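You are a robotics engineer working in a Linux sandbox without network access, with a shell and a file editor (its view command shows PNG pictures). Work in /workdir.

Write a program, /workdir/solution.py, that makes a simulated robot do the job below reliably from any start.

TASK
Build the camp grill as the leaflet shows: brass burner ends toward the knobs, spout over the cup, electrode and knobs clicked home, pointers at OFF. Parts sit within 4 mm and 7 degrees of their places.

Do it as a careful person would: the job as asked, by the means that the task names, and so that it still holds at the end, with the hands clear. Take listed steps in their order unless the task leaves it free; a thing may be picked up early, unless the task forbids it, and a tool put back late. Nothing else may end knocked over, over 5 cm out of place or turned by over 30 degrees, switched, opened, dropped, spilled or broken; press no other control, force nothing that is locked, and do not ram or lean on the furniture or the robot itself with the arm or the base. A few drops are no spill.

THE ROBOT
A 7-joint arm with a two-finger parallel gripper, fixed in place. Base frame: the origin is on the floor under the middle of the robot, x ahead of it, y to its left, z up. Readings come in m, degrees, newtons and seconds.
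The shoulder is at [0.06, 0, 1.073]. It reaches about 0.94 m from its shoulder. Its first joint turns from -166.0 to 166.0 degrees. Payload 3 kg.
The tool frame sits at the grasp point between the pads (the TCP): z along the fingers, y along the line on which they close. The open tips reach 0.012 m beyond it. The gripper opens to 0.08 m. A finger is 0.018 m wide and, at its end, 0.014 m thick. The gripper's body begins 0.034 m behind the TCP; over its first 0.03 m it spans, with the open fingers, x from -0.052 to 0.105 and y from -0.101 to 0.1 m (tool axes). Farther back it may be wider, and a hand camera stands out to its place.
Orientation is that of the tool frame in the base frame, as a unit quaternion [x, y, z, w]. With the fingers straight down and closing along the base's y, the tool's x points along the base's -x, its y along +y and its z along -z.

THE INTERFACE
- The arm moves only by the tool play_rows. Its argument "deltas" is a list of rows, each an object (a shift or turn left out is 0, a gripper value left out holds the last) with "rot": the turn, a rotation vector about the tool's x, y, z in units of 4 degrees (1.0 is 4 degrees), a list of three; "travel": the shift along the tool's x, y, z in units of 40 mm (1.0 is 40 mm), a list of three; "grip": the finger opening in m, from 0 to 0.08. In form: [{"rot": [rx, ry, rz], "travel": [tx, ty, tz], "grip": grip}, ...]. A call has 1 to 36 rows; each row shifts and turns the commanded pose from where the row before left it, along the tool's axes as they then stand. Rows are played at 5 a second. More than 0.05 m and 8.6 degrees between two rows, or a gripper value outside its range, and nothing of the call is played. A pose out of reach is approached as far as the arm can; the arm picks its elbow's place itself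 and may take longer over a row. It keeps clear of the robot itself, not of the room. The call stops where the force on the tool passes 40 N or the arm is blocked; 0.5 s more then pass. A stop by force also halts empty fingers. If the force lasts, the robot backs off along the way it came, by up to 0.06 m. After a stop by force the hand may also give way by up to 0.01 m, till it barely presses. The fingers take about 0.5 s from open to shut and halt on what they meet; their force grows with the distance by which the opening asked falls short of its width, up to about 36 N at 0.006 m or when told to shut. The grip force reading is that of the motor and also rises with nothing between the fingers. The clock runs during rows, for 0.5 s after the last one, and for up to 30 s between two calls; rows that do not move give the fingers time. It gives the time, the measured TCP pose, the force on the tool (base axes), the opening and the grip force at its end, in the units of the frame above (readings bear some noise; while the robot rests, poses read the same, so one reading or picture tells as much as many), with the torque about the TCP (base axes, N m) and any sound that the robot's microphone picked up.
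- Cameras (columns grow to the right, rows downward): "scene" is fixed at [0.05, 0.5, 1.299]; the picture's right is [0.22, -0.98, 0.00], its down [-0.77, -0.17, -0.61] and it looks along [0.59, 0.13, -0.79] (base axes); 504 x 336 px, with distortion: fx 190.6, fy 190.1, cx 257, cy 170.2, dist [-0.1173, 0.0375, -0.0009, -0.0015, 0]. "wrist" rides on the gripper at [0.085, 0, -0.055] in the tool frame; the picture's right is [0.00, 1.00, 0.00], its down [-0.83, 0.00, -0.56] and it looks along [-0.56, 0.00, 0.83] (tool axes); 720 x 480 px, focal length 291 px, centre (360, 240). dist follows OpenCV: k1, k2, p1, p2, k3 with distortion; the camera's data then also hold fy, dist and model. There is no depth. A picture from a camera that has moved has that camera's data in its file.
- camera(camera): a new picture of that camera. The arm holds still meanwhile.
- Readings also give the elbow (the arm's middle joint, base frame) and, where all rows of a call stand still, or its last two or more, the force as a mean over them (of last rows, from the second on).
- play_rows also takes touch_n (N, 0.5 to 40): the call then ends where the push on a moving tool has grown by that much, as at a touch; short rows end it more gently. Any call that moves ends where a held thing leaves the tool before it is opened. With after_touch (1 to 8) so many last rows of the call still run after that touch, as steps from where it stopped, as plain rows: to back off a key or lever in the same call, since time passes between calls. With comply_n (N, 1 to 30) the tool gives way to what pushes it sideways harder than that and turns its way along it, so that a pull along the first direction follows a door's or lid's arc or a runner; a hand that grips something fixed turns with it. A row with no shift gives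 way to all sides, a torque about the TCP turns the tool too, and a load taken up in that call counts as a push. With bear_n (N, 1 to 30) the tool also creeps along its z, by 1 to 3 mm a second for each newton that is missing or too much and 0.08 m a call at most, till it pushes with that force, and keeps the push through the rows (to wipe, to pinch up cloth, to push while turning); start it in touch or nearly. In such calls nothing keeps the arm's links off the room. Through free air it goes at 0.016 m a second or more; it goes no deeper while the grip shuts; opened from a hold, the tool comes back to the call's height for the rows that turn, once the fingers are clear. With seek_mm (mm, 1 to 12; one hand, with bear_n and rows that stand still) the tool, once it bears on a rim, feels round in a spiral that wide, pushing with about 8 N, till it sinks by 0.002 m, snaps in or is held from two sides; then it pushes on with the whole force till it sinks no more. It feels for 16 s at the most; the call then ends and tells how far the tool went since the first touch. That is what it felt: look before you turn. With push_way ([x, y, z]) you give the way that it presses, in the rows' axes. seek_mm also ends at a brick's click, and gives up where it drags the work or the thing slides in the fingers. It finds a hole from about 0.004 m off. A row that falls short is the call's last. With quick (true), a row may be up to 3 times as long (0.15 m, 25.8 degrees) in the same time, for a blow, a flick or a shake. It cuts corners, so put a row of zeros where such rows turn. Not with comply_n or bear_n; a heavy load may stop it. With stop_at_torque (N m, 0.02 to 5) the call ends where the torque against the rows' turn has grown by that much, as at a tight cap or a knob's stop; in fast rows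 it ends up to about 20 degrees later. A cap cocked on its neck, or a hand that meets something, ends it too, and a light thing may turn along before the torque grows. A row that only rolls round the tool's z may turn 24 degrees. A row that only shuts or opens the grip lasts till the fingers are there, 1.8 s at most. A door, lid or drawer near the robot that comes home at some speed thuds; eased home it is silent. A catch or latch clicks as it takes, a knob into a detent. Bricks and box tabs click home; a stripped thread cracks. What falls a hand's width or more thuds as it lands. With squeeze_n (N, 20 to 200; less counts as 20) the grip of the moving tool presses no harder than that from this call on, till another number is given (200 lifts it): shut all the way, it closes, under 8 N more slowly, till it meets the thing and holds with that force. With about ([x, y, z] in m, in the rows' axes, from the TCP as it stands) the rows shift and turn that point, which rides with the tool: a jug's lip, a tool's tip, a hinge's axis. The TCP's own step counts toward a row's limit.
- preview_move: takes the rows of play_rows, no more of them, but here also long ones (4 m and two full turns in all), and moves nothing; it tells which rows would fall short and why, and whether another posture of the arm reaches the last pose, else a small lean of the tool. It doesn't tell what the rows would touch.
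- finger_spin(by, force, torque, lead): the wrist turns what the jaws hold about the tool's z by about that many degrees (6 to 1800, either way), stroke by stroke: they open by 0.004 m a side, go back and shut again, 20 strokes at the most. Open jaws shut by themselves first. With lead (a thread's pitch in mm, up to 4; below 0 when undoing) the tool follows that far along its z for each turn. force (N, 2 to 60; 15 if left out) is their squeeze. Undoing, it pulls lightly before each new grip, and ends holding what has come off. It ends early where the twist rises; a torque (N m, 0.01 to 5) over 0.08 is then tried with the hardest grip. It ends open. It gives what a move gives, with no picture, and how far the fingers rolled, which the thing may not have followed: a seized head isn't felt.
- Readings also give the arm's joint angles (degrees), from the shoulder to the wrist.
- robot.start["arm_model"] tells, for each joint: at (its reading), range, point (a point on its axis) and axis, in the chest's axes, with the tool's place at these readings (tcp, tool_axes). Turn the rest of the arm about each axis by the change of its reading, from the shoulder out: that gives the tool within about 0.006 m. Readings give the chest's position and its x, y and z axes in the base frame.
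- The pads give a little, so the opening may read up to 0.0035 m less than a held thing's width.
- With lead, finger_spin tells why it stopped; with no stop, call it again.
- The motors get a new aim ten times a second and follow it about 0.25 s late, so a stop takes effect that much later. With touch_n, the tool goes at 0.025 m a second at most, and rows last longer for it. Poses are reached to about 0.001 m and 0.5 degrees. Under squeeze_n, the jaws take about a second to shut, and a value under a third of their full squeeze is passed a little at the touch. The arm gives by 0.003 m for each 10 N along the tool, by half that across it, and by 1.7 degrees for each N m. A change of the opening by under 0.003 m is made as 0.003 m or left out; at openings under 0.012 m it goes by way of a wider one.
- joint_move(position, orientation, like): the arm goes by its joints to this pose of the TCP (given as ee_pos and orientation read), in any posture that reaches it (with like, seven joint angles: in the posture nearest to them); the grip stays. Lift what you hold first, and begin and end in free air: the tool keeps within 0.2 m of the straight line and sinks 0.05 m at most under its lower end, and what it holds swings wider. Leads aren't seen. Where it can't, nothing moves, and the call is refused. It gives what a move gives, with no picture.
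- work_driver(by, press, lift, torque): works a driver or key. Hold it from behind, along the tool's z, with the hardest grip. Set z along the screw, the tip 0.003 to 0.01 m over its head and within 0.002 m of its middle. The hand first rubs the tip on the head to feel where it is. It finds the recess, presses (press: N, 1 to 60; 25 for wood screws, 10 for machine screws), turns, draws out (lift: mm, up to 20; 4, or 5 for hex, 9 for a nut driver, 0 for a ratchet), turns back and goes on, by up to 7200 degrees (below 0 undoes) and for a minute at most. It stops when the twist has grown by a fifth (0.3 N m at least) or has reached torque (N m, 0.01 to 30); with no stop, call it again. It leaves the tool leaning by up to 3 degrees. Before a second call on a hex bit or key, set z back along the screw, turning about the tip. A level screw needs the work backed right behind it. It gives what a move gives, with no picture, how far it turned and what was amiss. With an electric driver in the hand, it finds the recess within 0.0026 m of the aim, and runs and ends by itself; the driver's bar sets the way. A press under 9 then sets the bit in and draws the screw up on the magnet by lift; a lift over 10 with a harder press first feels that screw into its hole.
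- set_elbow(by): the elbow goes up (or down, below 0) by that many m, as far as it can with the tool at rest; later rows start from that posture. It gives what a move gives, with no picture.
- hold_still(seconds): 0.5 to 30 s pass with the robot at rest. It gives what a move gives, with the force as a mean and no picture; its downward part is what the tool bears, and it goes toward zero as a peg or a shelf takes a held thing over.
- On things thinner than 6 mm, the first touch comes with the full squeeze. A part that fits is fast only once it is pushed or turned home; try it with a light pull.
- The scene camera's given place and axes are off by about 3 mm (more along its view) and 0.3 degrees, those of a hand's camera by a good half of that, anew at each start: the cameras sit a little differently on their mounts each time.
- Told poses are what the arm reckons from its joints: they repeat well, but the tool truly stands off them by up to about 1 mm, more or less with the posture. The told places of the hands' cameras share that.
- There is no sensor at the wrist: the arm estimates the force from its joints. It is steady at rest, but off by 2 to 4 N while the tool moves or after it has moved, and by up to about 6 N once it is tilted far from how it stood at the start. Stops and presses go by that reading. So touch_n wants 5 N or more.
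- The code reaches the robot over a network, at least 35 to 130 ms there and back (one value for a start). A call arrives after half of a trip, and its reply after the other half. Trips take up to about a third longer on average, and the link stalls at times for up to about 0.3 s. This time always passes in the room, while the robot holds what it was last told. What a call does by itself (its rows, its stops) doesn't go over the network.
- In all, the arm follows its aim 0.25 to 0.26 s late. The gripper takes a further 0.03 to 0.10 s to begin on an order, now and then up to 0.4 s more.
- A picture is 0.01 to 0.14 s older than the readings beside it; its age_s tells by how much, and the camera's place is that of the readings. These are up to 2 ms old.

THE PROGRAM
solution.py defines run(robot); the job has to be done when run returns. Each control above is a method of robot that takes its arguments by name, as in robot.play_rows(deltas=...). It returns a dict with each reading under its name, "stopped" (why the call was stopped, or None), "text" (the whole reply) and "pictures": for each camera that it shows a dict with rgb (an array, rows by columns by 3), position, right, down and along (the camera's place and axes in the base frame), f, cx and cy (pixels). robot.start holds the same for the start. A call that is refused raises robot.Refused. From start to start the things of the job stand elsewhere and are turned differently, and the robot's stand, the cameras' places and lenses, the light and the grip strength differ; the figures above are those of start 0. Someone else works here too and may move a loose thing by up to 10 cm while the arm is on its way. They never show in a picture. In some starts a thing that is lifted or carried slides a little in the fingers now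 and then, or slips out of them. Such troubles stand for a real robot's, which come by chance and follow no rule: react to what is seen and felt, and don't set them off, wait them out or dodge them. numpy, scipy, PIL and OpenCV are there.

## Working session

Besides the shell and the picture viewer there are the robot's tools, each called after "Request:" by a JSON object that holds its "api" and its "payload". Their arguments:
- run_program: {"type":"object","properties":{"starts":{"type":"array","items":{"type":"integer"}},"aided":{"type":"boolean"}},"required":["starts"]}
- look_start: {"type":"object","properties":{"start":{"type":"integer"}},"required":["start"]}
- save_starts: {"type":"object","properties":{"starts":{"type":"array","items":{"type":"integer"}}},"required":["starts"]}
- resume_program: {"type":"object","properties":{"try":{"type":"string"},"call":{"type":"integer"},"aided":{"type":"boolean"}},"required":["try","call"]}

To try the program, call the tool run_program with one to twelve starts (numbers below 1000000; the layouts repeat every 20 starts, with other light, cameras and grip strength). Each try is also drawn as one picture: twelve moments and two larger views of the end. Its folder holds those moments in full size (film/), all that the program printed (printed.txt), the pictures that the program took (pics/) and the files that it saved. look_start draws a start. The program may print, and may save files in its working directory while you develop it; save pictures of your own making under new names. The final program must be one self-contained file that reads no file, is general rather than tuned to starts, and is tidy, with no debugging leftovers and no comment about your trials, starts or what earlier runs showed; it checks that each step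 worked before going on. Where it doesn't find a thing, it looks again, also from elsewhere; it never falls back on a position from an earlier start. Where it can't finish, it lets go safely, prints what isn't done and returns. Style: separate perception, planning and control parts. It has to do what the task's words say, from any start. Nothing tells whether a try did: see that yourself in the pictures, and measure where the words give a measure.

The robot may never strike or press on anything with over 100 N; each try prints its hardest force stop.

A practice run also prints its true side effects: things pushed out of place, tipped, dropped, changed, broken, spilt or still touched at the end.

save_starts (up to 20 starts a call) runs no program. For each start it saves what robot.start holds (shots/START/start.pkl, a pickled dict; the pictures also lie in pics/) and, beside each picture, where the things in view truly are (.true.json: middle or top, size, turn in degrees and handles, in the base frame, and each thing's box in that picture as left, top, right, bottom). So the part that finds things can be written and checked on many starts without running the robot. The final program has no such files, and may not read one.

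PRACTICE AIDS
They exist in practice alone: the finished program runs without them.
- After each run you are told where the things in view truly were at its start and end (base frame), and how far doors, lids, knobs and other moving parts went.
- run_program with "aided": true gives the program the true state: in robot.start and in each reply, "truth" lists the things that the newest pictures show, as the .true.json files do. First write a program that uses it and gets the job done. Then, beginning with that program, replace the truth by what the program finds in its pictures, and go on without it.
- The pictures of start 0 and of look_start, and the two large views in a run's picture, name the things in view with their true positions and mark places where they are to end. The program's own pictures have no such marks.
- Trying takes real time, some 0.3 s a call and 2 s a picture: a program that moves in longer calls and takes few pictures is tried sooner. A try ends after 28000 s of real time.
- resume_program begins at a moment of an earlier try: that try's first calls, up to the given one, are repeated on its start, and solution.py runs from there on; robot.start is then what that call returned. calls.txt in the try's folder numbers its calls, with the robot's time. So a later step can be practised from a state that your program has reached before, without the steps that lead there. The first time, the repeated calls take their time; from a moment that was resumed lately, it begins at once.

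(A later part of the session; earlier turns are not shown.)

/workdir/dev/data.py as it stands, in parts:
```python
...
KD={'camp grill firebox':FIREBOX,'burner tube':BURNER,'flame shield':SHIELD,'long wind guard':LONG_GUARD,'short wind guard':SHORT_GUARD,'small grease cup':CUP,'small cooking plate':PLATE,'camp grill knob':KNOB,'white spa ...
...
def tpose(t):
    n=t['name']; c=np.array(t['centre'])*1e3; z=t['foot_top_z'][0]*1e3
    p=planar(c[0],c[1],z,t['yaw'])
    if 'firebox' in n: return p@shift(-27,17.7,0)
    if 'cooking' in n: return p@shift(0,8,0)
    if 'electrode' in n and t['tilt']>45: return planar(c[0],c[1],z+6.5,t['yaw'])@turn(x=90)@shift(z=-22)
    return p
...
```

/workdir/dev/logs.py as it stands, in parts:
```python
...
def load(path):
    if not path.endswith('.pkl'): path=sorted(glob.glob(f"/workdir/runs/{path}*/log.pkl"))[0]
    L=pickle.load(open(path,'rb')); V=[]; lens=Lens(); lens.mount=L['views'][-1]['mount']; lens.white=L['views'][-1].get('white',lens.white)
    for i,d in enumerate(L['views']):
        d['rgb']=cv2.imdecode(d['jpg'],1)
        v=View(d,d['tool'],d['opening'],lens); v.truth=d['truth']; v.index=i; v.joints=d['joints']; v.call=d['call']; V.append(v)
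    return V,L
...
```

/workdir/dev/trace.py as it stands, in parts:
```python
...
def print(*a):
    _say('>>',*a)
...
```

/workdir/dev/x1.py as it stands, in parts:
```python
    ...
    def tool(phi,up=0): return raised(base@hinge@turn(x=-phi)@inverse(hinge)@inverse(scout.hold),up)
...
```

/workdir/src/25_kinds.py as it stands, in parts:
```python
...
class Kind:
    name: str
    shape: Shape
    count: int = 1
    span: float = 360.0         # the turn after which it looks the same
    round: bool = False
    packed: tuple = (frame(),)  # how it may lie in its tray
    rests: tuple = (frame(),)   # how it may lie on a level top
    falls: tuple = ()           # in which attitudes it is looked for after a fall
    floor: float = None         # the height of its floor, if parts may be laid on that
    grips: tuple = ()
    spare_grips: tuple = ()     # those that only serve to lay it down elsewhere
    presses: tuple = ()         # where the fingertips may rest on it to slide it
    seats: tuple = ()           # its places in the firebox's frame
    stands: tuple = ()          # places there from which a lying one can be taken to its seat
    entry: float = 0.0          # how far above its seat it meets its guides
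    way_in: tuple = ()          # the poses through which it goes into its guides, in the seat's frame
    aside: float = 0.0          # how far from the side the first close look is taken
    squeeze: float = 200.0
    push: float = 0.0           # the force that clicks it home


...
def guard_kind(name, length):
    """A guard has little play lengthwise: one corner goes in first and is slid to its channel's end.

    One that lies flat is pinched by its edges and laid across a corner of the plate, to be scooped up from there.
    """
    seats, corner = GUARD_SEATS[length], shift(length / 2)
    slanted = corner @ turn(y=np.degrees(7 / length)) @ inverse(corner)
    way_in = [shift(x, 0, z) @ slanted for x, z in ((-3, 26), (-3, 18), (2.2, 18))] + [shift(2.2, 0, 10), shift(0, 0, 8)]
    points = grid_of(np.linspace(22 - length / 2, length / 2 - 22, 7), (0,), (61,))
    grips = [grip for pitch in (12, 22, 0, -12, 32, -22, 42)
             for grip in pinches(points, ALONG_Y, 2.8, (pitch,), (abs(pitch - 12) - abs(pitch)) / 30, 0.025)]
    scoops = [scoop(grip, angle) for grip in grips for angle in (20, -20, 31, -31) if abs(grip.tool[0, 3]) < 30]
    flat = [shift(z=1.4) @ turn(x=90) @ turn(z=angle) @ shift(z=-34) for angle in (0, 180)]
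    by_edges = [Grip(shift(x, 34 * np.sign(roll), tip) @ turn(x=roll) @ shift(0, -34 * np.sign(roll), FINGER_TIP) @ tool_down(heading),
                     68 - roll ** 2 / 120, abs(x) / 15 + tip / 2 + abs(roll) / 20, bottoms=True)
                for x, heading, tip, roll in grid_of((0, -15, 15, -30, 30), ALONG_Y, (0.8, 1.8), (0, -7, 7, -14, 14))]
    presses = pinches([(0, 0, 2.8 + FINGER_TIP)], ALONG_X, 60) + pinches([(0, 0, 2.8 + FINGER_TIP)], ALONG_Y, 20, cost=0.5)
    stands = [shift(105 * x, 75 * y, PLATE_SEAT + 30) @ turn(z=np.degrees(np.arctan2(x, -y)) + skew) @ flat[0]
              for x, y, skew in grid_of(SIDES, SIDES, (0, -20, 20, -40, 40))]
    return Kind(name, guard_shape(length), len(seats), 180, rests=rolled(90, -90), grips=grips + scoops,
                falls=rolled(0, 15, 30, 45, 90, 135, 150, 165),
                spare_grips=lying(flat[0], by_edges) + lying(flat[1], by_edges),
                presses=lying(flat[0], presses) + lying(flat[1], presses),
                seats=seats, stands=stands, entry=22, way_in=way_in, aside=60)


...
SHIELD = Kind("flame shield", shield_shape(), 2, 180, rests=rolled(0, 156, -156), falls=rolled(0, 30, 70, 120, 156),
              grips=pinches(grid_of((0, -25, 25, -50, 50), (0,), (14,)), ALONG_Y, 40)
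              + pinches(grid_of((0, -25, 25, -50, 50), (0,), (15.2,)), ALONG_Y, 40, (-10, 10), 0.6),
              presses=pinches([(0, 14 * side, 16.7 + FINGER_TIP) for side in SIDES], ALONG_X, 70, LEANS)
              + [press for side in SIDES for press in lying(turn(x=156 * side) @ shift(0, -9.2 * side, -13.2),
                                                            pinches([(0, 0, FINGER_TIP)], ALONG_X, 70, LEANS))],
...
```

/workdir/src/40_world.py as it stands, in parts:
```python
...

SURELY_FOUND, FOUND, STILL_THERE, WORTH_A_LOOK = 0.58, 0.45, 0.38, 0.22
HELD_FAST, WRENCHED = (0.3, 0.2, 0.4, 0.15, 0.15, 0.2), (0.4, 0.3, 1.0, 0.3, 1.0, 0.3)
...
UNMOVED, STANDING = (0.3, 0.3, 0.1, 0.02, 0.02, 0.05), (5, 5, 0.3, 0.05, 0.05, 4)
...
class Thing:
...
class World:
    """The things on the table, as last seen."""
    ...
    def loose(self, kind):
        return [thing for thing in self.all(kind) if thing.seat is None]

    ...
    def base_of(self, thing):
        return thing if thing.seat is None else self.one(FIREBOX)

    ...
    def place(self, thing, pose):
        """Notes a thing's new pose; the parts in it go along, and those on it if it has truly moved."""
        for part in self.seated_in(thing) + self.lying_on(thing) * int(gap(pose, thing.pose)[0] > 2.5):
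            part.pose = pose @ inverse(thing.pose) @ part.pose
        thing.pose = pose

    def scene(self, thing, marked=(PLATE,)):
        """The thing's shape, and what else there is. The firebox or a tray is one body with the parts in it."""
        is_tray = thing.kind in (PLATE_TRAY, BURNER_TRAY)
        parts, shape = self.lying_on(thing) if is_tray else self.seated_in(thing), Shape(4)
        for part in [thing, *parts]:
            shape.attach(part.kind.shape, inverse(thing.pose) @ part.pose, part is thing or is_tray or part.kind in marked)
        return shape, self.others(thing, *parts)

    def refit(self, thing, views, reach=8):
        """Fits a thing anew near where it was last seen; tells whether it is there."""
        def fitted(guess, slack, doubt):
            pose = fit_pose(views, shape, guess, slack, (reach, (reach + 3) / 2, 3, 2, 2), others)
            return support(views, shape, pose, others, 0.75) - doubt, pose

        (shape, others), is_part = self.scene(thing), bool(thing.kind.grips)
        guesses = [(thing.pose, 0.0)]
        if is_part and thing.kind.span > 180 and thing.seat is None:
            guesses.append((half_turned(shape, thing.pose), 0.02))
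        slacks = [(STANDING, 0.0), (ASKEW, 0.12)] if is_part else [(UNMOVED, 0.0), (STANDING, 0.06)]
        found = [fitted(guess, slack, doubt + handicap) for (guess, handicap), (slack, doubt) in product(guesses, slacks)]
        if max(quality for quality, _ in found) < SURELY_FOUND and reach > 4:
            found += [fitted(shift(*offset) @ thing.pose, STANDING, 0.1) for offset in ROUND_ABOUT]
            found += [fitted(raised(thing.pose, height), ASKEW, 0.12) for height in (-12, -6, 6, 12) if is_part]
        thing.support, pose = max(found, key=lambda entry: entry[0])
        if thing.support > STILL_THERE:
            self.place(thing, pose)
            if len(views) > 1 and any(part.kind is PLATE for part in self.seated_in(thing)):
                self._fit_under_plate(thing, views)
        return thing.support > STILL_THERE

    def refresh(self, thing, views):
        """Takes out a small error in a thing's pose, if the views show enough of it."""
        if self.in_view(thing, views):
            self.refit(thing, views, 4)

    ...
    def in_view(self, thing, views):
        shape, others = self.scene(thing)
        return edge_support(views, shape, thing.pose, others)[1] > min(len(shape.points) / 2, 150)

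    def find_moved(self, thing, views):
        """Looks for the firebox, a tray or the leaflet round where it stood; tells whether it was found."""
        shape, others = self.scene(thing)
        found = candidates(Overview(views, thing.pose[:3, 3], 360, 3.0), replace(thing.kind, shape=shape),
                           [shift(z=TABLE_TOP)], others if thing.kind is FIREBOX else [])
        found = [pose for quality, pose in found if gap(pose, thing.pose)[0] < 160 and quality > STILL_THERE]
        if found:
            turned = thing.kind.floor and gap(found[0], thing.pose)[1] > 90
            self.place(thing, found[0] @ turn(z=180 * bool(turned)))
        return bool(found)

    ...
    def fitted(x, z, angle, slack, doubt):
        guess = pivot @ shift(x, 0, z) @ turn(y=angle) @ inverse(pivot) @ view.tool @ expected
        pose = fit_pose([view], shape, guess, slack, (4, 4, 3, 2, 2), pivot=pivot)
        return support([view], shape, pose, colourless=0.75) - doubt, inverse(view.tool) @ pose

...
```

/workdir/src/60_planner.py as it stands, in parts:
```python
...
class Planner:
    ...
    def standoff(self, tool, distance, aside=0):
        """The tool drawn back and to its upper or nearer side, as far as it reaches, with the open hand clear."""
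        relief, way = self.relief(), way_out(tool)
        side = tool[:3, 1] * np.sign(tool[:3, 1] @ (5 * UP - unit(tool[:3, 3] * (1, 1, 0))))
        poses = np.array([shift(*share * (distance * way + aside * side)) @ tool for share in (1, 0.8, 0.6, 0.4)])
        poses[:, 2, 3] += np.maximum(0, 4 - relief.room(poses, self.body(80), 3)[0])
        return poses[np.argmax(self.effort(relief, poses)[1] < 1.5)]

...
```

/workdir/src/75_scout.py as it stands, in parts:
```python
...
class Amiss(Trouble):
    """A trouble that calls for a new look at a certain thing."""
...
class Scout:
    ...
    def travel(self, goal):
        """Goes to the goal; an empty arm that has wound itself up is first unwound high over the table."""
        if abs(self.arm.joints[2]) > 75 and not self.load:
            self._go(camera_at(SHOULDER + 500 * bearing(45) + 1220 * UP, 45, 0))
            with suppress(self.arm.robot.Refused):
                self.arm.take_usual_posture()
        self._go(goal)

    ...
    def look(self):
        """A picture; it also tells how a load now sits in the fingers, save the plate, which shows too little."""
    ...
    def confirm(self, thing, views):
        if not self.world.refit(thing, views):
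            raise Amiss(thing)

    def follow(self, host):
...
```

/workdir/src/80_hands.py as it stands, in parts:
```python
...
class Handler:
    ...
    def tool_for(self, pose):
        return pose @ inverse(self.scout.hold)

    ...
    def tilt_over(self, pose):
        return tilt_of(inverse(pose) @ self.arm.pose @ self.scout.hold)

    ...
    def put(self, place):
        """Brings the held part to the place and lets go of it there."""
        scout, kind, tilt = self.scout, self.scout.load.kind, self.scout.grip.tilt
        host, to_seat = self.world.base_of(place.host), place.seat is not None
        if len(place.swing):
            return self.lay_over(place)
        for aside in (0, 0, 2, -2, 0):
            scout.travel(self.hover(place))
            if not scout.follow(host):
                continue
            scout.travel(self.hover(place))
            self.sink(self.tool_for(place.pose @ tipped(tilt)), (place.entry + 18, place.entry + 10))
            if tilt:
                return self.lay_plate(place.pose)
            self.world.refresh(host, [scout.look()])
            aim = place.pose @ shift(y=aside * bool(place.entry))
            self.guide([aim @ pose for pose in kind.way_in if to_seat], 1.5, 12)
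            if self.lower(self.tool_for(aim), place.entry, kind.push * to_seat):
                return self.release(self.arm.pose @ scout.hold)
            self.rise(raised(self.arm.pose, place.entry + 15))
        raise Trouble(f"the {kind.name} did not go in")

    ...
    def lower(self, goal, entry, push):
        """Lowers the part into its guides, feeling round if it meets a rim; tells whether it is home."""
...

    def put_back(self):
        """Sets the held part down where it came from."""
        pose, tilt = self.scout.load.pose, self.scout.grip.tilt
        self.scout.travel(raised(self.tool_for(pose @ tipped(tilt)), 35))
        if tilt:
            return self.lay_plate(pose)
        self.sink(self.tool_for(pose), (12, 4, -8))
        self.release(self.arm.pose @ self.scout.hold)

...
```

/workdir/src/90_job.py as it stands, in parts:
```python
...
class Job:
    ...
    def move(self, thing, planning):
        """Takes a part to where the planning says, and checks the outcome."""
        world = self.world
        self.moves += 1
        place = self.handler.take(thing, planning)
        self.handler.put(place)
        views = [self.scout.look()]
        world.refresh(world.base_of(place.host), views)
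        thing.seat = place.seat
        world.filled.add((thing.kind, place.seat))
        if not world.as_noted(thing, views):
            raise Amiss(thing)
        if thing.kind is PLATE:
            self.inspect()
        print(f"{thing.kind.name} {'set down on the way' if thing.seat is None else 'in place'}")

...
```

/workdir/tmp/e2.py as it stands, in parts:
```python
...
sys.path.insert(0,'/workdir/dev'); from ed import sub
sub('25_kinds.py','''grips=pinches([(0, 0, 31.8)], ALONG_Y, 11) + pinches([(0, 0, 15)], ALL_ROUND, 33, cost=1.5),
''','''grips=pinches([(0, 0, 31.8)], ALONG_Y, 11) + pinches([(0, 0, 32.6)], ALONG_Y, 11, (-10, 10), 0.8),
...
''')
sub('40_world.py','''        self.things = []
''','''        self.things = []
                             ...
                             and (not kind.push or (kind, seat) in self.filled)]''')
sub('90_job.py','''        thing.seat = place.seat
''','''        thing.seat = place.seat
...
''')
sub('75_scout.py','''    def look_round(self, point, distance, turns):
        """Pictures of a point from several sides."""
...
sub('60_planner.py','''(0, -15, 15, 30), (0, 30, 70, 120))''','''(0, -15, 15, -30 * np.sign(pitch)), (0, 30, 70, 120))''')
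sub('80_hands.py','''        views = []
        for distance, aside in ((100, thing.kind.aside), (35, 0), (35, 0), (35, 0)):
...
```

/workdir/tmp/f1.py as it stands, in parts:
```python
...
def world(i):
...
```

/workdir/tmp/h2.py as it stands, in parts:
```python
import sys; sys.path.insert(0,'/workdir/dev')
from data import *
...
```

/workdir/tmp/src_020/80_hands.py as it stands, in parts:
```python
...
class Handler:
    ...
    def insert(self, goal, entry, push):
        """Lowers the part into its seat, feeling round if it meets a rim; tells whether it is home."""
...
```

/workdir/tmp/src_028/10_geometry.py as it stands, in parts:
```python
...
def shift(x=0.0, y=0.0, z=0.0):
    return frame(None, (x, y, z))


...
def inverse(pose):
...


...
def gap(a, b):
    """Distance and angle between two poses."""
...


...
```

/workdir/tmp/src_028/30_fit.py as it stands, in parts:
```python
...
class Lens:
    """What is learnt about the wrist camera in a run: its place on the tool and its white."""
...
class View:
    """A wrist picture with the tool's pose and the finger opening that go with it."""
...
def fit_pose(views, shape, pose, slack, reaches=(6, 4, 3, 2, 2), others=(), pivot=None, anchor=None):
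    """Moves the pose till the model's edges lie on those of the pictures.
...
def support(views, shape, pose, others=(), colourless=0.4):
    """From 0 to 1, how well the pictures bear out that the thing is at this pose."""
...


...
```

View /workdir/tmp/a.png

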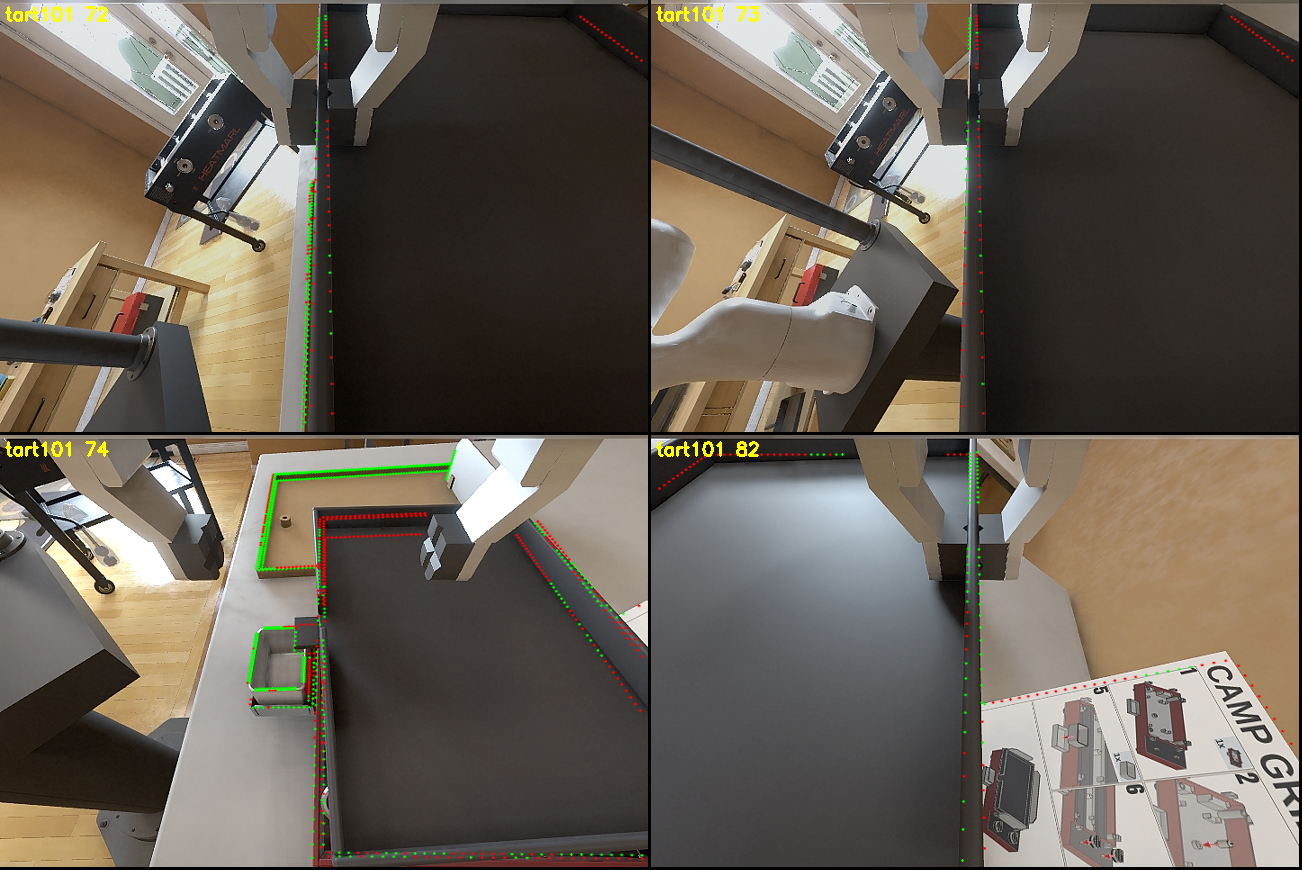

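```bash
cd /workdir; cp -r src tmp/src_029; cat > tmp/e1.py <<'EOF'
import sys; sys.path.insert(0,'/workdir/dev'); from ed import sub
sub('25_kinds.py','''np.degrees(7 / length)) @ inverse(corner)
    way_in = [shift(x, 0, z) @ slanted for x, z in ((-3, 26), (-3, 18), (2.2, 18))] + [shift(2.2, 0, 10), shift(0, 0, 8)]''',
'''np.degrees(13 / length)) @ inverse(corner)
    way_in = [shift(x, 0, z) @ slanted for x, z in ((-4.5, 28), (-4.5, 15), (2.2, 15))] + [shift(2.2, 0, 14), shift(z=8)]''')
sub('80_hands.py','for aside in (0, 0, 2, -2, 0):','for aside in (0, 0, 1.2, -1.2, 0):')
sub('80_hands.py','''            if self.lower(self.tool_for(aim), place.entry, kind.push * to_seat):
''','''            if self.lower(self.tool_for(aim), place.entry, kind.push * to_seat) and self.is_level(place):
''')
sub('80_hands.py','''    def put_back(self):''','''    def is_level(self, place):
        """Whether a held guard is down at both ends; on one channel's rim it pivots in the fingers and would fall."""
        if place.seat is None or not self.scout.load.kind.way_in:
            return True
        self.scout.look()
        return self.tilt_over(place.pose) < 4

    def put_back(self):''')
sub('40_world.py','''        def fitted(guess, slack, doubt):
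            pose = fit_pose(views, shape, guess, slack, (reach, (reach + 3) / 2, 3, 2, 2), others)''',
'''        def fitted(guess, slack, doubt, reach=reach):
            pose = fit_pose(views, shape, guess, slack, (reach, (reach + 3) / 2, 3, 2, 2), others)''')
sub('40_world.py','''        if max(quality for quality, _ in found) < SURELY_FOUND and reach > 4:''',
'''        if is_part:
            found.append(fitted(thing.pose, STANDING, -0.01, 2.5))
        if max(quality for quality, _ in found) < SURELY_FOUND and reach > 4:''')
EOF
python3 tmp/e1.py; cd dev; export OMP_NUM_THREADS=1; cat > t1.py <<'EOF'
from data import *
KN={k.name:k for k in KD.values()}
L=pickle.load(open('/workdir/runs/029_start112/log.pkl','rb'))
def view(i):
    d=dict(L['views'][i]); lens=Lens(); lens.mount=L['views'][-1]['mount']; lens.white=L['views'][-1]['white']
    d['rgb']=cv2.imdecode(d['jpg'],1); return View(d,d['tool'],d['opening'],lens),d
import re
for l in open('/workdir/runs/029_start112/trace.txt'):
    if 'refit flame' in l: print(l.strip())
EOF
python3 t1.py; cat spy.py | head -50
```

```text
[151|v28] refit flame shield 0.90 [-0.2  0.2 -0.1 -0.  -0.   0. ] z743.9
[155|v29] refit flame shield 0.87 [-0.  -0.1 -0.  -0.  -0.  -0. ] z743.9
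[182|v33] refit flame shield 0.85 [-0.5 -0.   0.  -0.   0.   0.2] z791.9
[190|v35] refit flame shield 0.89 [ 0.2 -0.   0.   0.  -0.   0. ] z744.0
[194|v36] refit flame shield 0.92 [-0.3 -0.  -0.2 -0.   0.   0. ] z743.9
[198|v37] refit flame shield 0.88 [ 0.1 -0.   0.2  0.  -0.  -0. ] z744.0
[211|v38] refit flame shield 0.82 [ 4.  -2.8 -0.3 -0.   0.   0.1] z744.7
[216|v39] refit flame shield 0.78 [ 2.2 -0.1 -0.6 -0.   0.  -0.1] z744.2
[244|v43] refit flame shield 0.78 [-0.3 -0.1  2.2 -1.3  4.8 -0.4] z795.8
[263|v46] refit flame shield 0.93 [ 1.2 -0.3  0.7  0.  -0.  -0. ] z791.7
[263|v46] refit flame shield 0.84 [-6.3 -0.1  0.1  0.   0.  -0.1] z796.1
[273|v48] refit flame shield 0.78 [-0.1 -0.1 -0.1  0.   0.  -0.1] z796.1
[278|v49] refit flame shield 0.87 [ 0.1  0.2 -0.1  0.  -0.  -0. ] z796.0
[283|v50] refit flame shield 0.79 [ 0.1  0.4 -0.   0.  -0.   0. ] z796.0
[311|v54] refit flame shield 0.85 [-1.1 -0.3 -0.3 -0.  -0.  -0.1] z792.5
import pickle, time
class Spy:
    """development only: logs calls, pictures and truth"""
    def __init__(s,robot):
        s.r=robot; s.start=robot.start; s.Refused=robot.Refused; s.calls=[]; s.truth=robot.start.get('truth'); s.views=[]; s.notes=[]
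    def __getattr__(s,name):
        f=getattr(s.r,name)
        def call(**kw):
            rep=f(**kw)
            if rep.get('truth'): s.truth=rep['truth']
            s.calls.append((name,kw,{k:v for k,v in rep.items() if k!='pictures'}))
            return rep
        return call
    def save(s):
        pickle.dump(dict(views=s.views,calls=s.calls,notes=s.notes,start={k:v for k,v in s.start.items() if k!='pictures'}),open('log.pkl','wb'))
_look=Arm.look
def _spy_look(self):
    v=_look(self); s=self.robot
    v.index=len(s.views)
    s.views.append(dict(jpg=cv2.imencode('.png',v.rgb)[1],f=v.focal,cx=v.centre[0]+.5,cy=v.centre[1]+.5,tool=v.tool.copy(),opening=v.opening,mount=v.lens.mount.copy(),white=v.lens.white.copy(),truth=s.truth,joints=self.joints,call=len(s.calls)))
    return v
Arm.look=_spy_look
```

```bash
cd /workdir/dev; export OMP_NUM_THREADS=1; cat > t1.py <<'EOF'
from data import *
KN={k.name:k for k in KD.values()}
L=pickle.load(open('/workdir/runs/029_start112/log.pkl','rb'))
def view(i):
    d=dict(L['views'][i]); lens=Lens(); lens.mount=L['views'][-1]['mount']; lens.white=L['views'][-1]['white']
    d['rgb']=cv2.imdecode(d['jpg'],1); return View(d,d['tool'],d['opening'],lens),d
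v,d=view(38); v2,d2=view(39)
W=World(); W.things=[Thing(KN[n],p,s) for n,p,s in d['world']]
t=W.loose(SHIELD)[0]; T=[tpose(x) for x in d['truth'] if x['name']=='flame shield']; T=min(T,key=lambda p:gap(p,t.pose)[0])
def err(): return (inverse(t.pose)@T)[:3,3].round(1), round(t.support,2)
print(err()); p0=t.pose.copy()
W.refit(t,[v]); print(err()); W.refit(t,[v,v2]); print(err())
sh,oth=W.scene(t)
for x in np.arange(-8,9,1.):
    p=t.pose@shift(*(inverse(t.pose)@T)[:3,3])@shift(x); print(x,'%.3f %.3f'%(support([v],sh,p,oth,.75),support([v,v2],sh,p,oth,.75)))
EOF
python3 t1.py;  python3 mv.py 2 0.9 029_start112:38 029_start112:39
```

```text
(array([ 0. , -3.3, -1.1]), 0.0)
(array([ 0.9, -0.5, -0.8]), np.float64(0.89))
(array([ 0.1, -0.4, -0.2]), np.float64(0.86))
-8.0 0.638 0.598
-7.0 0.642 0.598
-6.0 0.646 0.599
-5.0 0.638 0.592
-4.0 0.637 0.595
-3.0 0.645 0.598
-2.0 0.658 0.606
-1.0 0.691 0.639
0.0 0.718 0.676
1.0 0.694 0.669
2.0 0.670 0.638
3.0 0.655 0.622
4.0 0.665 0.625
5.0 0.669 0.627
6.0 0.673 0.624
7.0 0.661 0.621
8.0 0.659 0.624
```

View /workdir/tmp/a.png

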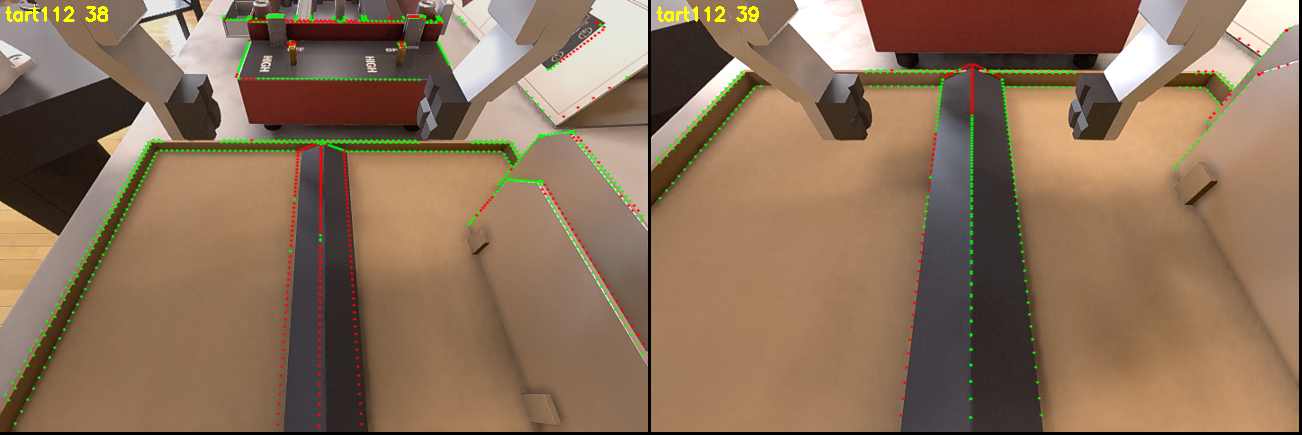

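```bash
cd /workdir; for d in runs/029_*; do grep -B2 "is not where it should be" $d/trace.txt | grep -v RECOVER | grep "refit" | grep -v firebox | sed "s/^/${d#runs/029_start} /" | cut -c1-120; done
```

```text
101 [427|v74] refit cooking plate 0.57 [12.5  1.6  0.7  0.   0.   3.3] z814.1
101 [567|v99] refit short wind guard 0.60 [ -1.3   0.1 -13.   -0.2   1.5   0.3] z787.5
106 [355|v61] refit knob 0.52 [ 1.2 -0.6  3.1 -1.9  2.6  0.5] z804.6
107 [537|v99] refit plate tray 0.67 [-0.1 -0.2 -0.2  0.  -0.   0. ] z739.5
107 [537|v99] refit knob 0.34 [0. 0. 0. 0. 0. 0.] z763.2
107 [798|v145] refit short wind guard 0.72 [-1.7 -0.   1.7 -0.2 -0.6 -0.1] z806.5
111 [567|v99] refit long wind guard 0.83 [-4.   2.3 -3.5  1.3  2.4  0.1] z797.1
112 [244|v43] refit flame shield 0.78 [-0.3 -0.1  2.2 -1.3  4.8 -0.4] z795.8
112 [509|v86] refit long wind guard 0.78 [-3.8 -1.7 -3.7 -0.9  2.2 -0.1] z797.6
118 [466|v80] refit long wind guard 0.66 [17.7 -7.9 -0.1 -0.  -0.   0.2] z800.7
118 [502|v88] refit long wind guard 0.35 [0. 0. 0. 0. 0. 0.] z796.8
118 [593|v106] refit long wind guard 0.27 [0. 0. 0. 0. 0. 0.] z784.2
```

```bash
cd /workdir/dev; export OMP_NUM_THREADS=1; python3 mv.py 3 0.62 029_start101:99 029_start106:61 029_start107:145 029_start111:99 029_start112:86 029_start118:80
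```

```text
(no output)
```

View /workdir/tmp/a.png

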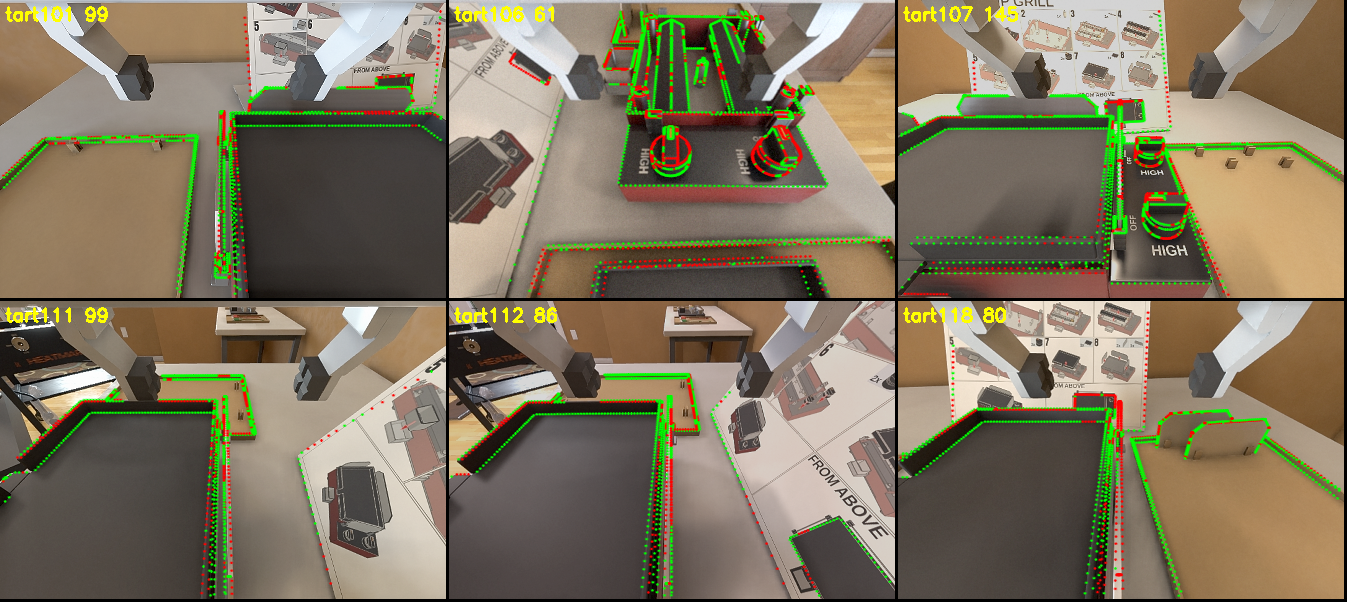

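```bash
cd /workdir; cat > tmp/e1.py <<'EOF'
import sys; sys.path.insert(0,'/workdir/dev'); from ed import sub
sub('90_job.py','''        views = [self.scout.look()]
        world.refresh(world.base_of(place.host), views)
''','''        views = [self.scout.look()]
        world.refresh(world.base_of(place.host), views)
        if thing.kind.aside:
            self.scout.travel(self.planner.standoff(self.arm.pose, 30, thing.kind.aside))
            views.append(self.scout.look())
''')
sub('75_scout.py','''        if not self.world.refit(thing, views):
            raise Amiss(thing)
''','''        if not self.world.refit(thing, views) or self.world.is_gone(thing, views[-1]):
            raise Amiss(thing)
''')
sub('40_world.py','''    def find_moved(self, thing, views):''','''    def is_gone(self, thing, view):
        """Whether the view shows the thing's place, but not the thing."""
        shape, others = self.scene(thing)
        return self.in_view(thing, [view]) and support([view], shape, thing.pose, others, 0.75) < GONE

    def find_moved(self, thing, views):''')
sub('40_world.py','SURELY_FOUND, FOUND, STILL_THERE, WORTH_A_LOOK = 0.58, 0.45, 0.38, 0.22','SURELY_FOUND, FOUND, STILL_THERE, GONE, WORTH_A_LOOK = 0.58, 0.45, 0.38, 0.28, 0.22')
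sub('25_kinds.py','# how far from the side the first close look is taken','# how far from the side it must be looked at, being thin')
EOF
python3 tmp/e1.py; cd dev; export OMP_NUM_THREADS=1; cat > t1.py <<'EOF'
# newest-view support at all second looks of run 029
from data import *
import re
KN={k.name:k for k in KD.values()}
for run in sorted(glob.glob('/workdir/runs/029_*')):
    L=pickle.load(open(run+'/log.pkl','rb')); out=[]
    def view(i):
        d=dict(L['views'][i]); lens=Lens(); lens.mount=L['views'][-1]['mount']; lens.white=L['views'][-1]['white']
        d['rgb']=cv2.imdecode(d['jpg'],1); return View(d,d['tool'],d['opening'],lens),d
    lines=open(run+'/trace.txt').read().split('\n')
    for a,b in zip(lines,lines[1:]):
        m=re.match(r'\[\d+\|v(\d+)\] refit (.*?) (0\.\d\d) .* z([\d.]+)',a)
        if m and 'plan' in b and int(m[1])+1<len(L['views']):
            i=int(m[1]); v,d=view(i); d2=L['views'][i+1]
            W=World(); W.things=[Thing(KN[n],p,s) for n,p,s in d['world']]
            ts=W.loose(KN[m[2]])
            if not ts: continue
            t=min(ts,key=lambda t:np.linalg.norm((t.middle-v.tool[:3,3])[:2]))
            after=[p for n,p,s in d2['world'] if n==m[2] and gap(p,t.pose)[0]<15]
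            if after: t.pose=after[0]
            sh,oth=W.scene(t); s=support([v],sh,t.pose,oth,.75)
            if s<0.5: out.append('%s v%d %s %.2f %s'%(m[2][:6],i,m[3],s,'in' if W.in_view(t,[v]) else 'out'))
    print(run[-3:],out)
EOF
python3 t1.py
```

```text
101 ['short  v102 0.70 0.00 out']
103 []
106 ['long w v76 0.68 0.46 in']
107 ['knob v95 0.55 0.43 in', 'knob v115 0.68 0.46 in', 'long w v129 0.81 0.49 in']
108 ['short  v83 0.74 0.39 in']
109 []
111 ['electr v27 0.66 0.49 in', 'knob v67 0.46 0.09 in']
112 ['flame  v50 0.79 0.48 in']
113 []
115 []
117 ['short  v83 0.78 0.26 in']
118 ['long w v91 0.45 0.09 in', 'long w v92 0.38 0.38 in', 'long w v94 0.80 0.00 out', 'long w v101 0.51 0.46 in', 'long w v104 0.48 0.46 out', 'long w v105 0.46 0.46 in', 'long w v109 0.44 0.49 in']
```

```bash
cd /workdir; sed -i 's/SURELY_FOUND, FOUND, STILL_THERE, GONE, WORTH_A_LOOK = 0.58, 0.45, 0.38, 0.28, 0.22/SURELY_FOUND, FOUND, STILL_THERE, WORTH_A_LOOK, GONE = 0.58, 0.45, 0.38, 0.22, 0.17/' src/40_world.py; python3 dev/build.py dev/spy.py dev/trace.py; python3 dev/lint.py
```

```text
unknown attrs set()
long lines 4 lines 2554
```

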